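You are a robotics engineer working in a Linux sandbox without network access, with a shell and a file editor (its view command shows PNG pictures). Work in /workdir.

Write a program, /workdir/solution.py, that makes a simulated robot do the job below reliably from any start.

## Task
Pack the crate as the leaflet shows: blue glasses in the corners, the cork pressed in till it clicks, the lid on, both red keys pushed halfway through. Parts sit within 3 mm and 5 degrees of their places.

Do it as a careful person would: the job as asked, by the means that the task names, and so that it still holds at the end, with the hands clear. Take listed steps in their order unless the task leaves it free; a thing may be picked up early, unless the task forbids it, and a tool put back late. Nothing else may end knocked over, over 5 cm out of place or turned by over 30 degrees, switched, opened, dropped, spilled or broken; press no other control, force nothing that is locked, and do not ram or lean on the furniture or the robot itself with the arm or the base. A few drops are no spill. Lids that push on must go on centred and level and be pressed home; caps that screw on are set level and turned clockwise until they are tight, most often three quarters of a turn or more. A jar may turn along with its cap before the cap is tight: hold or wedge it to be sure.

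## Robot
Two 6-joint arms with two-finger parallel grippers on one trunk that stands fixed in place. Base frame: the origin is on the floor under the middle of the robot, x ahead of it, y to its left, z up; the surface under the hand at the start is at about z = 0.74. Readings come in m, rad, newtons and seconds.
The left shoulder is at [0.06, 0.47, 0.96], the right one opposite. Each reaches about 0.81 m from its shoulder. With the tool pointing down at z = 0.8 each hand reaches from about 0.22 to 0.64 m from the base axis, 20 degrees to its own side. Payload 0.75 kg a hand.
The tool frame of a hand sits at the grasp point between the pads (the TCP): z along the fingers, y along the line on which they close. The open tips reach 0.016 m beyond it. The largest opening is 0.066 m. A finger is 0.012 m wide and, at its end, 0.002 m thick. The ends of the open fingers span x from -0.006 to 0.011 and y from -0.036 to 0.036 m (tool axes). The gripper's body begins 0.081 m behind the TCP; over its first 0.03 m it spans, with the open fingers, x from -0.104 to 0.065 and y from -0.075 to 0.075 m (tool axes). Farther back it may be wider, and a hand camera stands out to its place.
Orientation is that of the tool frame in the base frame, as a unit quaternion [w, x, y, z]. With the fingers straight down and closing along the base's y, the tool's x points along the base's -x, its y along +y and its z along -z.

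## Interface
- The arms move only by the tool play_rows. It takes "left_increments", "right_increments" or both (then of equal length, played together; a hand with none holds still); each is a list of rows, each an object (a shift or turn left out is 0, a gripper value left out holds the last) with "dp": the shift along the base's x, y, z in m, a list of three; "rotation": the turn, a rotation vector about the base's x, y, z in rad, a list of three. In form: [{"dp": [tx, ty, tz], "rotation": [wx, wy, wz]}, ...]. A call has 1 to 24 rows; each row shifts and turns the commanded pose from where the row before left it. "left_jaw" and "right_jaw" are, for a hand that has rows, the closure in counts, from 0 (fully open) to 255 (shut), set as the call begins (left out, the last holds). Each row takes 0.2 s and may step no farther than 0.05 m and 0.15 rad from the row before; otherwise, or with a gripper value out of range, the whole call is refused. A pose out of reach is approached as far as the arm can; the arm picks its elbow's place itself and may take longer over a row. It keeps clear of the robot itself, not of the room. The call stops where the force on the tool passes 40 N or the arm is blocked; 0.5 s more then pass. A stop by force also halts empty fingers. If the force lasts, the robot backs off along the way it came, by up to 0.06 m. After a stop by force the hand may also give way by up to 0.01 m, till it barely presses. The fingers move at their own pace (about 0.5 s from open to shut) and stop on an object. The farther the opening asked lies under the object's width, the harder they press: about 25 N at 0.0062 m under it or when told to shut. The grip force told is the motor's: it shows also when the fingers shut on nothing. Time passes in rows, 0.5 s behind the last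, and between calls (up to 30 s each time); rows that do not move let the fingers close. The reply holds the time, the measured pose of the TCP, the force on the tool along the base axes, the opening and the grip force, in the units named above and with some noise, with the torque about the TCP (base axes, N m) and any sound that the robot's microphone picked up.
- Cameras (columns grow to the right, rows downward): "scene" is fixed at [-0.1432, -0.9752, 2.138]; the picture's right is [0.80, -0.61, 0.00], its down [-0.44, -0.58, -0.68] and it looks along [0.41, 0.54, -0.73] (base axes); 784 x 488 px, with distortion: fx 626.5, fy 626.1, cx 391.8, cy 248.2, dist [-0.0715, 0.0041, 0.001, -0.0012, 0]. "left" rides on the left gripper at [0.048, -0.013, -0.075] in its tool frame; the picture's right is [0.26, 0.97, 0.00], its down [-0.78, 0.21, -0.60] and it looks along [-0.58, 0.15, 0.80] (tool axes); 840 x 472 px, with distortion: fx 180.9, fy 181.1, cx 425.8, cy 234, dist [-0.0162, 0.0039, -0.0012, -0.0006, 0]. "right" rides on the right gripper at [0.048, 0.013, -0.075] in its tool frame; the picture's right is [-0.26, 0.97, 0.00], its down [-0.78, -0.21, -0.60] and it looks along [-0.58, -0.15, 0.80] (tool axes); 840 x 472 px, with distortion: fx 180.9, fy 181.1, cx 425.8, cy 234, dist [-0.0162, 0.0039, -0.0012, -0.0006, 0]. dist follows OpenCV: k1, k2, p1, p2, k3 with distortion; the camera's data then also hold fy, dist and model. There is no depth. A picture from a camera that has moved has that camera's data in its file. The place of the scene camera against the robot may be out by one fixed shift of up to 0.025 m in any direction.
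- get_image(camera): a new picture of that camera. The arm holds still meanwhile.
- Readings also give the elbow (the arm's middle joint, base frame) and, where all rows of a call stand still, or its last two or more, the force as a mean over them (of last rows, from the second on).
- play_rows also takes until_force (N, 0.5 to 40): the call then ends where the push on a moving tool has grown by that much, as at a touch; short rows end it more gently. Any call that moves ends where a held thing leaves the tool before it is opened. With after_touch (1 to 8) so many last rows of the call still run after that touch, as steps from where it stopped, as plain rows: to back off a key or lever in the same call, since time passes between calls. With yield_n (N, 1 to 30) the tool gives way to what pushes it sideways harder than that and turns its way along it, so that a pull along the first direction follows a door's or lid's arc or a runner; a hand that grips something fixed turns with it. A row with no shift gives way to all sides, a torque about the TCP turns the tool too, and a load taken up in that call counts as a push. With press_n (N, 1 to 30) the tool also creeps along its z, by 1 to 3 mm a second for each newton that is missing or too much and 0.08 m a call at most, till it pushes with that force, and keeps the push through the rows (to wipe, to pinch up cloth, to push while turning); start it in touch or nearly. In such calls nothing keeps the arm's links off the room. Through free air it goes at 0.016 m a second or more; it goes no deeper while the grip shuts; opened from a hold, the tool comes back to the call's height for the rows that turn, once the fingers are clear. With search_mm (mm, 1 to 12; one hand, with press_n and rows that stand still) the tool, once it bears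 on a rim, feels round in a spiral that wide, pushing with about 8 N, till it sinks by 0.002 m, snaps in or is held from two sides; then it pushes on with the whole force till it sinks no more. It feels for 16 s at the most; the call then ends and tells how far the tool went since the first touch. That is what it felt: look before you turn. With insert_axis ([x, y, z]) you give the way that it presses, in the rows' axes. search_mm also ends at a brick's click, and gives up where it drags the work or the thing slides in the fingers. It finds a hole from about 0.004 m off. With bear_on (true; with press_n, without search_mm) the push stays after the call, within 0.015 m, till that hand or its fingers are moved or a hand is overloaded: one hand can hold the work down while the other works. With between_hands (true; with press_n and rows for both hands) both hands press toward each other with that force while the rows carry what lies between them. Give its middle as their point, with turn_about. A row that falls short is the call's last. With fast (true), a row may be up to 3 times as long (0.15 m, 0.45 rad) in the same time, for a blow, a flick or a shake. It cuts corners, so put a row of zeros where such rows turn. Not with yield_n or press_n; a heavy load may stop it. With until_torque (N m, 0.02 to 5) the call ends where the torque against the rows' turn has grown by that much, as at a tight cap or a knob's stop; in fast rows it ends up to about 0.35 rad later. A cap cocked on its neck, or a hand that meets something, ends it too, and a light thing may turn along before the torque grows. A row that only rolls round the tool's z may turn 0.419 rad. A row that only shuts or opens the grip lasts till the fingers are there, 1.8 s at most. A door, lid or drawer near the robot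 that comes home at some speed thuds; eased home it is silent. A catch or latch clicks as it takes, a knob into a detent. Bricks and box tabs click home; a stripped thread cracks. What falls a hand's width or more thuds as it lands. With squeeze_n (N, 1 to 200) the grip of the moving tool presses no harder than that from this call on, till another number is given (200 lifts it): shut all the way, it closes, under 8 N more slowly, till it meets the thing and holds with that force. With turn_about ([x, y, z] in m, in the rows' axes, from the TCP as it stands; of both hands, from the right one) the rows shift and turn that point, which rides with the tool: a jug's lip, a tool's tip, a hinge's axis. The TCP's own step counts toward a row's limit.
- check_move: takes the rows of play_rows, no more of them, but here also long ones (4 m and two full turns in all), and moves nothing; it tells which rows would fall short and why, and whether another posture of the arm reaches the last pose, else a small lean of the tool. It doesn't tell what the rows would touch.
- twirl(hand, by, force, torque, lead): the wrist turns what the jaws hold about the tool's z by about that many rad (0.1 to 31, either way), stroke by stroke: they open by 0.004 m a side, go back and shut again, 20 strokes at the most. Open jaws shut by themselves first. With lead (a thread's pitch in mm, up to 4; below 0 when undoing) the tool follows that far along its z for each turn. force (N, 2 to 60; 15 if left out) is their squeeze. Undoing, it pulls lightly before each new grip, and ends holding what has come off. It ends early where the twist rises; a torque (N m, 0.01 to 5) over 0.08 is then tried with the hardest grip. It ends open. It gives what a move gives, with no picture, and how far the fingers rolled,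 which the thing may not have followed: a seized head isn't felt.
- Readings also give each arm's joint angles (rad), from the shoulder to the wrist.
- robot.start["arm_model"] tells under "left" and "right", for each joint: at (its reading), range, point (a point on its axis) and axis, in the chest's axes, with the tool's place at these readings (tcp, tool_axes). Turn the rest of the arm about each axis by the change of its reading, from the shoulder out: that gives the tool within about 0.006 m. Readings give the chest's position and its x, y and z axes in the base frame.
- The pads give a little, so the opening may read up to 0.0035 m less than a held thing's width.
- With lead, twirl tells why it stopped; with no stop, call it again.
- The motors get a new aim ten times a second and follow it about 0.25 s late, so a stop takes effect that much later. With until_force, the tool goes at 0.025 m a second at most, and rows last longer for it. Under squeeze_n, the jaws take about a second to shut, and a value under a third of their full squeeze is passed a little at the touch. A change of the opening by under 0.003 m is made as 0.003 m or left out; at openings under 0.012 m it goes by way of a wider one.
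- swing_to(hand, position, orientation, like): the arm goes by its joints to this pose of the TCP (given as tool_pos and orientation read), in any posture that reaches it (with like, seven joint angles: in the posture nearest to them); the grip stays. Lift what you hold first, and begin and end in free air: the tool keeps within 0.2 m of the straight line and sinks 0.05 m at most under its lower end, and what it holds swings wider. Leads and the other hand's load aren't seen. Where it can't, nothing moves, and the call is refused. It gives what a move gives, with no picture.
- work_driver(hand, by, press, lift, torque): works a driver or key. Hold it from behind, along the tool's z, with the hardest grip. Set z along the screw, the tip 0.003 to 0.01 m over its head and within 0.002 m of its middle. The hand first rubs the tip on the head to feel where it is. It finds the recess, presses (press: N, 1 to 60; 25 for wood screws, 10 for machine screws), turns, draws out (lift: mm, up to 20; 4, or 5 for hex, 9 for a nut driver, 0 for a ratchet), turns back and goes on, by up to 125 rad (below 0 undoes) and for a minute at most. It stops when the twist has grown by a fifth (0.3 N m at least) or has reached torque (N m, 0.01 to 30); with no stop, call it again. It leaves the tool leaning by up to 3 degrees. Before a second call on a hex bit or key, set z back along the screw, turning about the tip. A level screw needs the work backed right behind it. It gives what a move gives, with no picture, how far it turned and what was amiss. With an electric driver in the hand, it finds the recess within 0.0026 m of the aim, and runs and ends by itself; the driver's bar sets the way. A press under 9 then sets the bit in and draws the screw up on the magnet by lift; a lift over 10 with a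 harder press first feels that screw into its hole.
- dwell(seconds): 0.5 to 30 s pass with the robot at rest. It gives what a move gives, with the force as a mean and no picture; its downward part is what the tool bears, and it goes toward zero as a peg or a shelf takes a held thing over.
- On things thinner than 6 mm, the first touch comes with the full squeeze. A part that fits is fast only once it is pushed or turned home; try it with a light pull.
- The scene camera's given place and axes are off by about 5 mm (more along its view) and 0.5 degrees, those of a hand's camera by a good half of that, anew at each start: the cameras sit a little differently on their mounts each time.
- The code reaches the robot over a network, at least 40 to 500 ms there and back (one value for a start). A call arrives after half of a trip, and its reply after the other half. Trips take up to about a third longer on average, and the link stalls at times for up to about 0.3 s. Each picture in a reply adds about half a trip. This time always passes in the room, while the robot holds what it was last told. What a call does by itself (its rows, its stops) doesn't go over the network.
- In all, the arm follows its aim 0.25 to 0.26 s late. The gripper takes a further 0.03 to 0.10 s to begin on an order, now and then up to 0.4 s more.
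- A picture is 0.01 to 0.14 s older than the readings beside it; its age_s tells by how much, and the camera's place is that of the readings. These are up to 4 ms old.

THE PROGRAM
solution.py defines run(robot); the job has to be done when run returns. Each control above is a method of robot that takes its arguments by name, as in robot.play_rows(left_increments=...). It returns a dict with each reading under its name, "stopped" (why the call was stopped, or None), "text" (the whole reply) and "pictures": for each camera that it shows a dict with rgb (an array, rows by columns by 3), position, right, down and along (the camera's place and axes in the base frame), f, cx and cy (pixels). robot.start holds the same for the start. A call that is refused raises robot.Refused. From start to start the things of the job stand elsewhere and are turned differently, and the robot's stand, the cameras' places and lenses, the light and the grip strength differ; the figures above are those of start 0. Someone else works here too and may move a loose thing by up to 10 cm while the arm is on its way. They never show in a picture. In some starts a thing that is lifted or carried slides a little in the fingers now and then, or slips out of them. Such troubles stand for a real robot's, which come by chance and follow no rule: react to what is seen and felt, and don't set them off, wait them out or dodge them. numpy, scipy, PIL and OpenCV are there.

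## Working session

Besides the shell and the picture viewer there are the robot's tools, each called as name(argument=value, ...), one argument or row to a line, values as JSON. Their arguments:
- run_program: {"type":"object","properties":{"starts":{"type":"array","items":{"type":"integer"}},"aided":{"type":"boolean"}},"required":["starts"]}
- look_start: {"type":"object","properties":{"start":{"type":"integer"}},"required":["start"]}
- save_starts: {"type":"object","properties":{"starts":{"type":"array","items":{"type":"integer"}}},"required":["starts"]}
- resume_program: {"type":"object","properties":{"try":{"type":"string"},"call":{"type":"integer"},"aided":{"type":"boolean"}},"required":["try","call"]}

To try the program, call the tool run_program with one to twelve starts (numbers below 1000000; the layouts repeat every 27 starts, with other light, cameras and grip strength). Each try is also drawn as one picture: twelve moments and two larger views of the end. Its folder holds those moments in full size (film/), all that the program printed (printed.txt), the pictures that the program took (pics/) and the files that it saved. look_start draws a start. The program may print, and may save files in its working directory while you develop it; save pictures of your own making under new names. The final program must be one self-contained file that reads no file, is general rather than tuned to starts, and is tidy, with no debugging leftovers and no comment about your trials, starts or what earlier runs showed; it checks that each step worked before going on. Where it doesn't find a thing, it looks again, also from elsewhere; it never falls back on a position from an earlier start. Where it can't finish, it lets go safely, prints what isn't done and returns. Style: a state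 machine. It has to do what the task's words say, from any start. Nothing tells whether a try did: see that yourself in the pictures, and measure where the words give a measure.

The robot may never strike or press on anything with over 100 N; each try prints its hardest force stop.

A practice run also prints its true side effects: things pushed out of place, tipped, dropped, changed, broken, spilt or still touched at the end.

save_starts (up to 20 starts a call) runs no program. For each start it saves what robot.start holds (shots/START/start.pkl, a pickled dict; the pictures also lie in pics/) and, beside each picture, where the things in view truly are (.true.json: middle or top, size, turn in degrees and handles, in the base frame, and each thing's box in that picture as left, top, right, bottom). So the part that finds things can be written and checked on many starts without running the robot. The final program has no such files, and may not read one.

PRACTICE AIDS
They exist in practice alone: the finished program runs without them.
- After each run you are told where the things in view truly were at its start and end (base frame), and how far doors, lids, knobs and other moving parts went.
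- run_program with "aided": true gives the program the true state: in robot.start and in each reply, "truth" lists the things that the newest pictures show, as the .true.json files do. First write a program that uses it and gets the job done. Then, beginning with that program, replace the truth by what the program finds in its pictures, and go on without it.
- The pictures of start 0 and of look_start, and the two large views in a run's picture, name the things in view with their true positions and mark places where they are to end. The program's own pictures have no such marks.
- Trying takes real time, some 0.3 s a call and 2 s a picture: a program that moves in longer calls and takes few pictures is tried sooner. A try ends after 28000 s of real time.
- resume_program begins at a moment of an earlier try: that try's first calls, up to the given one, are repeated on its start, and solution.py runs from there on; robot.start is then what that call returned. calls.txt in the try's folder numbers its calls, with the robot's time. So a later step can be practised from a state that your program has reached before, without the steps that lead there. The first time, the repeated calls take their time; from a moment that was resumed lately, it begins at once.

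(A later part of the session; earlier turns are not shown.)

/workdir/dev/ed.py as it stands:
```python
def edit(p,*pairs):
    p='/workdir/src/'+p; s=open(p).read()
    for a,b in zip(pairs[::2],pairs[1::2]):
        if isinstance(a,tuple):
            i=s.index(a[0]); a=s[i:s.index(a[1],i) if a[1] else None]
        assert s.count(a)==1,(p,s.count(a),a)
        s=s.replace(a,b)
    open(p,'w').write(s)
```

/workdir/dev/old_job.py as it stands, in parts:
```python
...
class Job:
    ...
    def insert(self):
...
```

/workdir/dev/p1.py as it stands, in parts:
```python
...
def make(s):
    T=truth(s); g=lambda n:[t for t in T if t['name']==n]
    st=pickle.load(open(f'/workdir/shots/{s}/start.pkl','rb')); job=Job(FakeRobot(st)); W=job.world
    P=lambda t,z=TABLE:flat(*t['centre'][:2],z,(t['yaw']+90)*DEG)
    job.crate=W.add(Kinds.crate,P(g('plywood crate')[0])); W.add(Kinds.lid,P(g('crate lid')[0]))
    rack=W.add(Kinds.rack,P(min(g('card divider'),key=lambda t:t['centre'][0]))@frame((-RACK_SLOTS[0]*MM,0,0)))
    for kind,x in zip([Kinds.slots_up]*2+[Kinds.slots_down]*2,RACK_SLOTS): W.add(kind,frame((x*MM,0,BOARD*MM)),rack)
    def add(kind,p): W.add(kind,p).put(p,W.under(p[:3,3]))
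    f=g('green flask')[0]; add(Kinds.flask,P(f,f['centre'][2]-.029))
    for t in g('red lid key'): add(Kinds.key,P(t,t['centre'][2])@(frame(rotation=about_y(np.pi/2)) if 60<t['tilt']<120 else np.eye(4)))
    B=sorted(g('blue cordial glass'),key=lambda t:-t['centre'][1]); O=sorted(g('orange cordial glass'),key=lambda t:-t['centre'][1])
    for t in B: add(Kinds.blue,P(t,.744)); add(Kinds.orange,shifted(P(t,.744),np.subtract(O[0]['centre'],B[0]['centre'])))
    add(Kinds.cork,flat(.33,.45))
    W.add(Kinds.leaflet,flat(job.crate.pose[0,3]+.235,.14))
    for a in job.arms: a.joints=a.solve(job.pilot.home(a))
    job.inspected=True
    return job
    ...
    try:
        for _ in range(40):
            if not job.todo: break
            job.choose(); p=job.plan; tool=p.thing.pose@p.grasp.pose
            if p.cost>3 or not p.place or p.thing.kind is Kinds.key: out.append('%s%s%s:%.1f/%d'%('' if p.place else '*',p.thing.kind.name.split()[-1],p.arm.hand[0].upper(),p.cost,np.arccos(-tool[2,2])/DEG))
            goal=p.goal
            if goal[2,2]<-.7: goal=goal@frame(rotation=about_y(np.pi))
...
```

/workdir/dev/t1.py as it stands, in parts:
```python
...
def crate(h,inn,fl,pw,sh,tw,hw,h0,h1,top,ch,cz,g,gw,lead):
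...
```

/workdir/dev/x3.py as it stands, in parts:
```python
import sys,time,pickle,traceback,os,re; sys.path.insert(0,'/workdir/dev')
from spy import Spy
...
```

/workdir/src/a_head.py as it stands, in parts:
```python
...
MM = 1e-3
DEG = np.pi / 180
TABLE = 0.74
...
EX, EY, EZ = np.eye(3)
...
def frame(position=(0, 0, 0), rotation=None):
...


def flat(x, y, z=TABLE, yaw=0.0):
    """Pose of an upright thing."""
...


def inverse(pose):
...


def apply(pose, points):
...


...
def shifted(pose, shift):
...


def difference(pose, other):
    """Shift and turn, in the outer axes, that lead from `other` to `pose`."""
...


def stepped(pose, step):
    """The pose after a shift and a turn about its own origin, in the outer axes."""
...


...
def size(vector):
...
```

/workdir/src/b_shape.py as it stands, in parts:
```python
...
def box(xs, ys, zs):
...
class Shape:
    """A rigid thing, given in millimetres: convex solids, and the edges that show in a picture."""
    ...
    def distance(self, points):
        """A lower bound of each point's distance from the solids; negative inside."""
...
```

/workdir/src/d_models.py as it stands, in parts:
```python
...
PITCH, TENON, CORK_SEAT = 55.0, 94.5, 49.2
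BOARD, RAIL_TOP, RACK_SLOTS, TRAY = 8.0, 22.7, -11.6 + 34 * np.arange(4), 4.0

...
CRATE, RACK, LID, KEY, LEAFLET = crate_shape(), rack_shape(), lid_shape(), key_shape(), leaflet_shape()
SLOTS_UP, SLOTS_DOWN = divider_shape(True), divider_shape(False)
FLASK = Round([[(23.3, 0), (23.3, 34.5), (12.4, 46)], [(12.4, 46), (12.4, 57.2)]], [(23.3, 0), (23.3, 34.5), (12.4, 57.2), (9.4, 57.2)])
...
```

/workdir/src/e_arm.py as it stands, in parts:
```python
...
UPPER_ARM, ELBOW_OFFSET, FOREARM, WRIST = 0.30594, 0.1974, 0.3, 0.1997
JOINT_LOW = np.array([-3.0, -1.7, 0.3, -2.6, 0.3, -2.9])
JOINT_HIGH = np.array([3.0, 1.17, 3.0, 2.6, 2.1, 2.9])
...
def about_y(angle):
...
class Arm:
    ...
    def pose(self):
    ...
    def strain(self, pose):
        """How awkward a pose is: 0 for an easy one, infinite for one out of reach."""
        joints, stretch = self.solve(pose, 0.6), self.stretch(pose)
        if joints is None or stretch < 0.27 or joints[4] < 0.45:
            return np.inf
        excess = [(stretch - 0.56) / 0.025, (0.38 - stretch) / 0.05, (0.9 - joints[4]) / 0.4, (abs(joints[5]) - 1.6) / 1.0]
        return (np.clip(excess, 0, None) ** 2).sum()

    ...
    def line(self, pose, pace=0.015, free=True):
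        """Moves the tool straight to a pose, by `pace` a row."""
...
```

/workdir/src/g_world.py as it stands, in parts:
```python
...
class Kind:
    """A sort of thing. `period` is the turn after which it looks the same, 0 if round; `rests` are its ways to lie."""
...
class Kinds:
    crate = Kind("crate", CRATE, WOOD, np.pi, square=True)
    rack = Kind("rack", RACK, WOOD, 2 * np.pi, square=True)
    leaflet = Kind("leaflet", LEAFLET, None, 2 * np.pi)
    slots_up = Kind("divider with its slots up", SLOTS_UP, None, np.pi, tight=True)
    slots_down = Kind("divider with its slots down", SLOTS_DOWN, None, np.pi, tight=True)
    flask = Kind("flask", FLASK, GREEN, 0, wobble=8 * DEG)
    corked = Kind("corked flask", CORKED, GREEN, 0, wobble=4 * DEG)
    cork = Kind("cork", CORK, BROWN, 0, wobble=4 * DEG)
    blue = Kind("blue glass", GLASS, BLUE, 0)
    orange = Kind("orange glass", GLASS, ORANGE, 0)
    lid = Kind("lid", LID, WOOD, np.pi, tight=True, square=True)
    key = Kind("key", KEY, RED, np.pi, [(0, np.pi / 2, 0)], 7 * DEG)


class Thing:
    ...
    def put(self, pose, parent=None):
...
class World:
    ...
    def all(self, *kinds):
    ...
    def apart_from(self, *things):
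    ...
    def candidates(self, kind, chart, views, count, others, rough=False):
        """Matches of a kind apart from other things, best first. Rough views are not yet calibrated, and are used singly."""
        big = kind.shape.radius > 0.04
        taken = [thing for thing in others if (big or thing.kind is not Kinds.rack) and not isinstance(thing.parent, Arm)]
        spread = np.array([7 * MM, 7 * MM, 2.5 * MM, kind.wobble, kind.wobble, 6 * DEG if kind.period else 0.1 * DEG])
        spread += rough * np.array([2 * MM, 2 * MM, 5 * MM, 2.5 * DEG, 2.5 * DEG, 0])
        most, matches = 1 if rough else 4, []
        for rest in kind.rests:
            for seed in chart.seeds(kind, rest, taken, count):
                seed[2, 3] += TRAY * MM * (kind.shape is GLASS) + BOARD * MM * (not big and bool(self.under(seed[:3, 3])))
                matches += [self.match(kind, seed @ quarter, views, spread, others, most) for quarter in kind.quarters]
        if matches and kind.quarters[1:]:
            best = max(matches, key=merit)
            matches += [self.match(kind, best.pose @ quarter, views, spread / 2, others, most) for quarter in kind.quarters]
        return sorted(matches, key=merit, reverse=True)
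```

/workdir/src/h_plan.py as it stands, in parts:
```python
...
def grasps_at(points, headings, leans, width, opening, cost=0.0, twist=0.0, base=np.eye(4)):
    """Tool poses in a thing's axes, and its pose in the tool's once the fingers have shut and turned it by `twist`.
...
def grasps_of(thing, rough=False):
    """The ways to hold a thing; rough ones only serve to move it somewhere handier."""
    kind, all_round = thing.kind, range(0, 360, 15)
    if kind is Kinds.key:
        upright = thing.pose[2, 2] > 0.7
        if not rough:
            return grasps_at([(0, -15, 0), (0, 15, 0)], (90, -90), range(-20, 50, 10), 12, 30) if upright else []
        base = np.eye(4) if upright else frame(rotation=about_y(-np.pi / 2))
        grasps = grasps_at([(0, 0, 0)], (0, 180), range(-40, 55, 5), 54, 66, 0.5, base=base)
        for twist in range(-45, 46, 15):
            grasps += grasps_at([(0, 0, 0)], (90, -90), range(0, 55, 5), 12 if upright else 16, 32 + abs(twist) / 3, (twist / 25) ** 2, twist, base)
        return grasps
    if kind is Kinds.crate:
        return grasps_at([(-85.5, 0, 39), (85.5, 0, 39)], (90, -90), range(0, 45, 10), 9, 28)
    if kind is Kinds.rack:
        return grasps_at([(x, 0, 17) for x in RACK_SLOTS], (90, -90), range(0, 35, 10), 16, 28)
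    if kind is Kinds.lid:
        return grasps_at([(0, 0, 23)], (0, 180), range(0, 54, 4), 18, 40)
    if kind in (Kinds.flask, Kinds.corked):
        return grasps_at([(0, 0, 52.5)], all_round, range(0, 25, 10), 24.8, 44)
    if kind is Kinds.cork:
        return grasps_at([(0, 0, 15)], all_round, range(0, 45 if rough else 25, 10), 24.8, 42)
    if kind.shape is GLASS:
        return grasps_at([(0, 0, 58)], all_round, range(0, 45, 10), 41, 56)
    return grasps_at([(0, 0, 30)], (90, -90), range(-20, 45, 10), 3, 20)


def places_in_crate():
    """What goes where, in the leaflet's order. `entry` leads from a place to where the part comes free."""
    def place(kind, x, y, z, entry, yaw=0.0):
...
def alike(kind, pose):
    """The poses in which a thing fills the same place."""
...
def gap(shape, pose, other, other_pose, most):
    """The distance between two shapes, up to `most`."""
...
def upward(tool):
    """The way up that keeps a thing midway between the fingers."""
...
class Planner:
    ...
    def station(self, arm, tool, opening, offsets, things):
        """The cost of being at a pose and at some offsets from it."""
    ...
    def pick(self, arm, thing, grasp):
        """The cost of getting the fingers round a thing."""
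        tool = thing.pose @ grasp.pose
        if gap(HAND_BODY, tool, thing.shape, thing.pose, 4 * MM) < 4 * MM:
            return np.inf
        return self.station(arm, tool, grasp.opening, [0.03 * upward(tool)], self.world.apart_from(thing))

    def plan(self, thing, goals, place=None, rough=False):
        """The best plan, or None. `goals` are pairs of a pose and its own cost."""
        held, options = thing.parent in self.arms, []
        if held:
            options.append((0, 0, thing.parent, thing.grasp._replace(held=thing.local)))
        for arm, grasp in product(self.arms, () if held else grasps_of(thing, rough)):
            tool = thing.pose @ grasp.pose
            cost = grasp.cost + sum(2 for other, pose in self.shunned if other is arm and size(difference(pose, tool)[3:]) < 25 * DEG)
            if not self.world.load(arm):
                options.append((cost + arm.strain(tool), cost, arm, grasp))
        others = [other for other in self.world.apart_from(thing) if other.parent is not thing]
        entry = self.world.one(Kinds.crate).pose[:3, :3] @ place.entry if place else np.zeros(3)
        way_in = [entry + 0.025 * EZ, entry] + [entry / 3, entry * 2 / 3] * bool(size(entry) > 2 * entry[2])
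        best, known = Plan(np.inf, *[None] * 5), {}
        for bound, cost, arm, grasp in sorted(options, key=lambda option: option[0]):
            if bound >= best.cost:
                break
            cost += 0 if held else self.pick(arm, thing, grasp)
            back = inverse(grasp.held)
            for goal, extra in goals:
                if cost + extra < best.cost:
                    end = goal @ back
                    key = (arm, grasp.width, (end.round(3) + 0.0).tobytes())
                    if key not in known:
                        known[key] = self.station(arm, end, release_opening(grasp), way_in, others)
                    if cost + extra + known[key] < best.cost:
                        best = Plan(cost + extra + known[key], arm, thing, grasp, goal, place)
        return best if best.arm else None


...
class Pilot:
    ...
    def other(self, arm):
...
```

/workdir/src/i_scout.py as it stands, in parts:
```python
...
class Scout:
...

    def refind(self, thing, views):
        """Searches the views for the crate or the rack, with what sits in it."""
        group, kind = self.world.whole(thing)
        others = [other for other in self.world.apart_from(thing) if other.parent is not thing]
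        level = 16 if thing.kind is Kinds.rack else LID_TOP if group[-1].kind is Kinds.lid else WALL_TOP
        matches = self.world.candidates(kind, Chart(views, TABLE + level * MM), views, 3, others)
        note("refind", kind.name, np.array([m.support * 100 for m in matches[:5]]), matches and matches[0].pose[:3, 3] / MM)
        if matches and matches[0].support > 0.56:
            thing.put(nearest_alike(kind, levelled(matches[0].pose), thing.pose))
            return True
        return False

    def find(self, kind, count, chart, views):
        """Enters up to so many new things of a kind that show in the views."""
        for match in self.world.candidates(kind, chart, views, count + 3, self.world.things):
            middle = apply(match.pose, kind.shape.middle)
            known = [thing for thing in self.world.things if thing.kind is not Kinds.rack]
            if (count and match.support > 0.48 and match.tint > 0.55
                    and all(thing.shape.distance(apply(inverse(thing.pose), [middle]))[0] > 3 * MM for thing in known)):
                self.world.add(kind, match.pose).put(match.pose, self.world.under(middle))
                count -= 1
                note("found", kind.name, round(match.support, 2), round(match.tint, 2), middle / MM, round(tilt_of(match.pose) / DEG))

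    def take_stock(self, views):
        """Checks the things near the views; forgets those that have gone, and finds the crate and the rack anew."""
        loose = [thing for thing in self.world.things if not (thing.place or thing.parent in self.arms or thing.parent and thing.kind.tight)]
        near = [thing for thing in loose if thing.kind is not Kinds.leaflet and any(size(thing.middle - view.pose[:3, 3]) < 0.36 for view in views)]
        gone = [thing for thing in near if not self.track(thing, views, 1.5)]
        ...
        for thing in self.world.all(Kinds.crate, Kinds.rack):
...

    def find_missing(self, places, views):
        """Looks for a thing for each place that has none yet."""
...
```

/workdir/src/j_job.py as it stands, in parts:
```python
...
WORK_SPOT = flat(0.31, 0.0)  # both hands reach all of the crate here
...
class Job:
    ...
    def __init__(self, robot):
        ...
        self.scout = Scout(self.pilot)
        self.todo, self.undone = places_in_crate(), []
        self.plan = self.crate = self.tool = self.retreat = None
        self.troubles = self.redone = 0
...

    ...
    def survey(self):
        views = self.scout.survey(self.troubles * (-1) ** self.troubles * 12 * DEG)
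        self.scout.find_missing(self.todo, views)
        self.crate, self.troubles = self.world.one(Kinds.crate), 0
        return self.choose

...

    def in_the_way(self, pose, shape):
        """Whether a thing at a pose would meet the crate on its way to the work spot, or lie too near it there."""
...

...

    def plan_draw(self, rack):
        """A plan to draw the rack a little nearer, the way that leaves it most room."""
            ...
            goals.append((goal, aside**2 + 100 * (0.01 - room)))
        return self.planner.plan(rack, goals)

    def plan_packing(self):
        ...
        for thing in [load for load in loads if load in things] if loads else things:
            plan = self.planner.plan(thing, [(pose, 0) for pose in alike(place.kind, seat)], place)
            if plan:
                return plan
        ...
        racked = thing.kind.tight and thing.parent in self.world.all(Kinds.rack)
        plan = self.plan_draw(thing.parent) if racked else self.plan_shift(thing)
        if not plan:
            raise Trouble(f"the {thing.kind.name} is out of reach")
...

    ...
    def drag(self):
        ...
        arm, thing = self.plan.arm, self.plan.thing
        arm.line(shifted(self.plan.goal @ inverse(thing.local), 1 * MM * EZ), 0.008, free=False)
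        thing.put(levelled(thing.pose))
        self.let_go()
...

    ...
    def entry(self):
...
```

View /workdir/v/a.png

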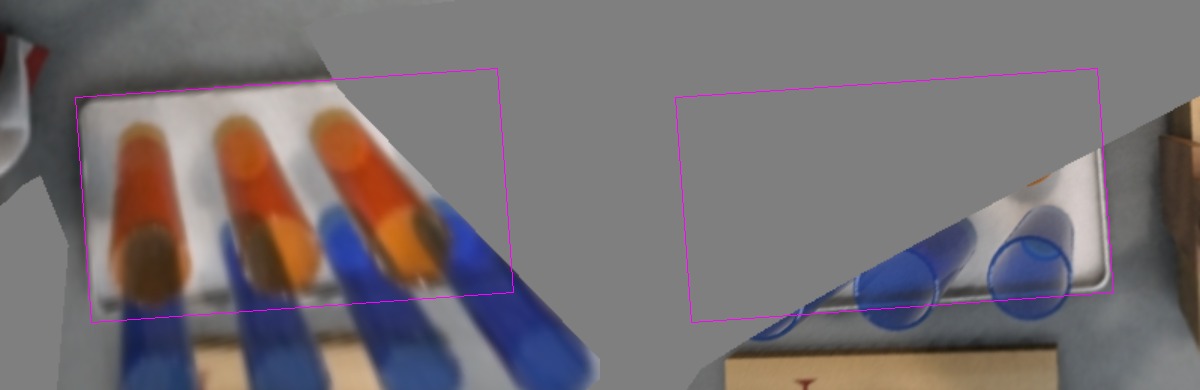

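```bash
cd /workdir && cat > /tmp/e3.py <<'E'
import sys; sys.path.insert(0,'/workdir/dev')
from ed import edit
edit('d_models.py',
"RACK_SLOTS, TRAY = 8.0","RACK_SLOTS, TRAY_FLOOR = 8.0",
"SLOTS_UP, SLOTS_DOWN = ","TRAY = Shape([box((70 * a, 73 * a), (-140, 140), (0, 12)) for a in (-1, 1)] + [box((-73, 73), (137 * a, 140 * a), (0, 12)) for a in (-1, 1)]\n             + [box((-73, 73), (-140, 140), (0, TRAY_FLOOR))])\nSLOTS_UP, SLOTS_DOWN = ")
edit('e_arm.py',"-2.6, 0.3, -2.9]","-2.6, 0.15, -2.9]","joints[4] < 0.45","joints[4] < 0.25")
edit('g_world.py',
"    leaflet = Kind(","    tray = Kind(\"tray\", TRAY, None, np.pi)\n    leaflet = Kind(",
"thing.kind is not Kinds.rack) and","thing.kind not in (Kinds.rack, Kinds.tray)) and",
"TRAY * MM","TRAY_FLOOR * MM")
edit('h_plan.py',
"[(0, -15, 0), (0, 15, 0)]","[(0, -17, 0), (0, 17, 0)]",
"        return grasps_at([(0, 0, 23)], (0, 180), range(0, 54, 4), 18, 40)\n",
"""        return [grasp for twist, along in product(range(-36, 37, 12), (-10, 0, 10))
                for grasp in grasps_at([(along, 0, 23)], (0, 180), range(0, 54, 4), 18, 40 + abs(twist) / 2, (twist / 15) ** 2 + abs(along) / 4, twist)]
""",
('        return self.station(arm, tool, grasp.opening','    def plan('),'''        others, turned = self.world.apart_from(thing), tool @ grasp.held
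        jostles = size(difference(turned, thing.pose)[3:]) > DEG and any(
            gap(thing.shape, turned, other.shape, other.pose, 2 * MM) < 2 * MM for other in others if other is not thing.parent)
        return self.station(arm, tool, grasp.opening, [0.03 * upward(tool)], others) + 4 * jostles

''')
edit('i_scout.py',
"if thing.kind is not Kinds.rack]\n            if (count","if thing.kind not in (Kinds.rack, Kinds.tray)]\n            if (count",
"if thing.kind is not Kinds.leaflet and any(","if thing.kind.tint and any(",
"    def refind(",'''    def find_tray(self):
        """Enters the tray, if the glasses stand in two rows of four."""
        points = np.array([thing.middle[:2] for thing in self.world.all(Kinds.blue, Kinds.orange)], np.float32)
        if len(points) > 5:
            middle, sides, angle = cv2.minAreaRect(points)
            if size(np.sort(sides) - (0.066, 0.198)) < 0.02:
                self.world.add(Kinds.tray, flat(*middle, yaw=(angle + 90 * (sides[0] > sides[1])) * DEG))

    def refind(''')
edit('j_job.py',
"        self.scout.find_missing(self.todo, views)\n        self.crate,","        self.scout.find_missing(self.todo, views)\n        self.scout.find_tray()\n        self.crate,",
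"        self.todo, self.undone = places_in_crate(), []\n","        self.todo, self.undone, self.way = places_in_crate(), [], []\n",
('    def in_the_way(','    def plan_draw('),'''    def in_the_way(self, way, pose, shape):
        """Whether a thing at a pose would meet the crate on its way over some stops, or lie too near it at the last."""
        stops = [self.crate.pose, *way]
        poses = [stepped(a, difference(b, a) * share) for a, b in zip(stops, way) for share in (0.2, 0.4, 0.6, 0.8, 1)]
        near = [gap(CRATE, crate, shape, pose, 0.03) for crate in stops[:1] + poses]
        return near[-1] < 0.025 or min(near) < min(0.012, near[0] - 3 * MM)

    def plan_room(self):
        """The next step in bringing the crate to the work spot, if it is not there and can be drawn there."""
        self.way, here = [], self.crate.pose
        plan = size(difference(WORK_SPOT, here)[:2]) > 0.025 and self.planner.plan(self.crate, [(WORK_SPOT, 0)])
        if not plan:
            return None
        others = [thing for thing in self.world.apart_from(self.crate) if thing.parent not in (self.crate, *self.arms)]
        ways = [[WORK_SPOT]] + [[flat(x, here[1, 3] * share), WORK_SPOT] for x, share in ((0.37, 1), (0.32, 1), (0.32, 0.5), (here[0, 3], 0))]
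        blocked = [([thing for thing in others if self.in_the_way(way, thing.pose, thing.shape)], way) for way in ways]
        things, self.way = min(blocked, key=lambda entry: sum(thing.shape.radius for thing in entry[0]))
        shifts = (self.plan_shift(thing) for thing in things if thing.shape.radius < 0.05)
        return next(filter(None, shifts), plan)

    def plan_place(self, thing, place):
        return self.planner.plan(thing, [(pose, 0) for pose in alike(place.kind, self.crate.pose @ place.pose)], place)

    def handiness(self, thing, pose, place):
        """The cost of filling a place with a thing from a pose."""
        local, parent = thing.local, thing.parent
        thing.put(pose)
        plan = self.plan_place(thing, place)
        thing.local, thing.parent = local, parent
        return plan.cost if plan else 20

    def plan_shift(self, thing, place=None):
        """A plan to put a thing at a free spot, handy for a place: upright if that can be done, else as it lies."""
        upright, spots = thing.kind.rests[0], []
        for x, y in product((0.27, 0.33, 0.39), (0.2, 0.26, 0.32, -0.2, -0.26, -0.32)):
            room = min(other.shape.distance(apply(inverse(other.pose), [(x, y, TABLE + 3 * MM)]))[0] for other in self.world.apart_from(thing))
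            if room > thing.shape.radius + 0.02 and not self.in_the_way(self.way, flat(x, y) @ upright, thing.shape):
                for yaw in np.arange(0, thing.kind.period + 1e-6 * (not thing.kind.period), 30 * DEG):
                    cost = 0.05 / room + 2 * size(thing.middle[:2] - (x, y))
                    cost += self.handiness(thing, flat(x, y, yaw=yaw) @ upright, place) if place else 0
                    spots += [(spot, cost) for spot in alike(thing.kind, flat(x, y, yaw=yaw))]
        choices = [[upright]]
        if thing.kind is Kinds.key and abs(thing.pose[2, 2]) < 0.7:
            choices = [[upright, upright @ frame(rotation=about_y(np.pi))], thing.kind.rests[1:]]
        for rests in choices:
            goals = sorted(((spot @ rest, cost) for spot, cost in spots for rest in rests), key=lambda goal: goal[1])
            plan = self.planner.plan(thing, goals, rough=True)
            if plan:
                return plan
        return None

''',
"        return self.planner.plan(rack, goals)\n","        return self.planner.plan(rack, goals)\n",
"self.planner.plan(thing, [(pose, 0) for pose in alike(place.kind, seat)], place)\n            if plan","self.plan_place(thing, place)\n            if plan",
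"else self.plan_shift(thing)\n        if not plan","else self.plan_shift(thing, place if thing in things else None)\n        if not plan",
"        arm.line(shifted(self.plan.goal @ inverse(thing.local), 1 * MM * EZ), 0.008, free=False)\n",
"        for stop in self.way if thing is self.crate else [self.plan.goal]:\n            arm.line(shifted(stop @ inverse(thing.local), 1 * MM * EZ), 0.008, free=False)\n")
E
python /tmp/e3.py; cd dev; sed -i 's/    job.inspected=True/    job.inspected=True; job.scout.find_tray()/; s/if p.cost>3 or/if p.cost>3 and p.thing.kind.period and p.thing.kind is not Kinds.slots_down or p.thing.kind is Kinds.lid or/; s/            goal=p.goal/            goal=p.goal\n            if p.thing is job.crate and len(job.way)>1: out.append("via")/; s/range(40)/range(26)/' p1.py
(python p1.py $(seq 0 13) > /tmp/p1a.txt 2>&1 &) ; python p1.py $(seq 14 26) > /tmp/p1b.txt 2>&1; sleep 25; cat /tmp/p1a.txt /tmp/p1b.txt
```

```text
0 8s *crateL:0.0/0 lidR:4.3/44 keyL:4.2/9 *keyL:8.7/35 keyL:2.1/9
1 2s *crateL:0.0/0 lidR:2.5/36 keyL:3.4/9 keyL:3.4/0
2 2s *crateL:0.0/0 lidR:2.1/36 keyL:9.2/10 keyL:2.8/0
3 8s *crateL:0.1/10 lidR:9.7/48 keyL:4.2/9 *keyL:8.9/35 keyL:2.1/9
4 2s *crateL:0.0/0 via lidR:4.1/40 keyL:9.9/9 keyL:2.2/9
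5 7s *crateL:0.1/10 lidR:1.7/32 keyL:4.8/10 *keyL:7.4/25 keyL:2.0/9
6 11s *keyL:2.4/0 *crateL:1.3/20 *rackL:0.0/10 *rackL:0.0/0 lidR:6.2/48 keyL:3.3/9 *keyL:5.2/4 keyL:2.1/9
7 2s *keyL:1.5/0 *crateR:0.1/10 lidR:1.0/24 keyL:7.5/9 keyL:4.1/20
8 2s *crateL:0.0/0 via lidR:2.6/36 keyL:3.3/9 keyL:3.8/0
9 2s *crateL:0.0/0 via lidR:2.8/36 keyL:3.2/20 keyL:2.1/0
10 59s *crateR:0.0/0 *rackL:0.0/10 *rackL:0.0/0 lidR:4.8/48 keyL:4.7/20 *keyL:10.1/25 *keyL:4.9/0 *keyL:4.9/0 *keyL:4.9/0 *keyL:4.9/0 *keyL:4.9/0 *keyL:4.9/0
11 10s *keyL:2.5/4 *crateL:0.1/10 via lidR:2.5/36 keyL:3.3/20 *keyL:4.2/0 keyL:2.0/9
12 2s *crateL:0.0/0 via lidR:16.1/51 keyL:4.1/20 keyL:2.7/9
13 16s *keyL:1.3/0 *crateL:1.3/20 *rackL:0.8/0 *rackL:0.6/0 lidR:3.4/40 *keyL:5.9/4 keyL:3.4/20 TROUBLE the key is out of reach
14 8s *crateL:0.0/0 lidR:3.0/40 keyL:4.2/9 *keyL:16.7/50 keyL:2.5/10
15 8s *crateL:0.0/0 lidR:1.8/32 keyL:3.8/9 *keyL:8.0/30 keyL:2.0/9
16 9s *crateL:0.0/0 via lidR:6.8/48 keyL:4.4/20 *keyL:9.4/35 keyL:2.0/9
17 63s *crateL:0.0/0 lidR:3.8/40 keyL:3.3/9 *keyL:7.7/15 *keyL:4.9/0 *keyL:4.9/0 *keyL:4.9/0 *keyL:4.9/0 *keyL:4.9/0 *keyL:4.9/0 *keyL:4.9/0 *keyL:4.9/0
18 3s *keyL:2.7/4 *crateL:0.1/0 via lidR:3.3/40 keyL:3.6/20 keyL:2.4/0
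19 3s *keyR:1.5/0 *crateL:0.0/0 lidR:3.0/40 keyR:4.4/0 keyL:2.5/9
20 9s *crateR:0.1/0 lidR:2.3/36 keyR:7.9/29 *keyL:10.4/0 keyL:2.1/9
21 2s *crateL:0.0/0 lidR:4.1/40 keyL:3.3/20 keyL:2.8/0
22 7s *crateL:0.0/0 lidR:3.8/40 keyL:3.2/20 *keyL:10.1/40 keyL:2.1/9
23 2s *crateL:0.0/0 via lidR:7.2/48 keyL:3.5/20 keyL:3.5/0
24 11s *keyR:2.9/9 *keyL:1.4/0 *crateL:1.3/20 *rackL:1.3/10 *rackL:0.5/0 lidR:5.0/48 keyR:2.6/9 *keyL:4.6/0 keyL:2.1/9
25 2s *crateL:0.0/0 via lidR:2.8/36 keyL:3.2/20 keyL:2.8/0
26 2s *crateL:0.0/0 via lidR:3.7/40 keyL:3.3/9 keyL:2.3/9
```

```bash
cd /workdir; wc -l src/*.py dev/*.py; cat build.py
```

```text
    95 src/a_head.py
   106 src/b_shape.py
   266 src/c_view.py
   119 src/d_models.py
   219 src/e_arm.py
    67 src/f_calib.py
   184 src/g_world.py
   283 src/h_plan.py
   212 src/i_scout.py
   414 src/j_job.py
    25 dev/c1.py
     9 dev/c2.py
    11 dev/d1.py
    12 dev/d2.py
    16 dev/d3.py
     8 dev/ed.py
    26 dev/g1.py
    21 dev/k1.py
    24 dev/k2.py
    65 dev/lib.py
    23 dev/m1.py
    35 dev/m2.py
    20 dev/m3.py
    33 dev/m4.py
    22 dev/m5.py
   374 dev/old_job.py
    41 dev/p1.py
    10 dev/p2.py
     7 dev/pics.py
    26 dev/rp.py
    10 dev/sheet.py
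    23 dev/spy.py
    56 dev/t1.py
    39 dev/t10.py
    14 dev/t11.py
    23 dev/t12.py
    19 dev/t13.py
     6 dev/t14.py
    21 dev/t15.py
    14 dev/t16.py
    17 dev/t17.py
    13 dev/t18.py
     8 dev/t2.py
    26 dev/t3.py
    52 dev/t4.py
    12 dev/t5.py
    19 dev/t6.py
    10 dev/t7.py
     7 dev/t8.py
    21 dev/t9.py
    35 dev/util.py
    53 dev/x0.py
    59 dev/x1.py
    10 dev/x2.py
    47 dev/x3.py
  3387 total
"""python build.py [dev tail ...]: concatenates src/*.py (+ dev tails) into solution.py"""
import glob,sys
parts=[open(f).read().strip('\n') for f in sorted(glob.glob('/workdir/src/*.py'))+sys.argv[1:]]
open('/workdir/solution.py','w').write('\n\n\n'.join(parts)+'\n')
compile(open('/workdir/solution.py').read(),'solution.py','exec')
```

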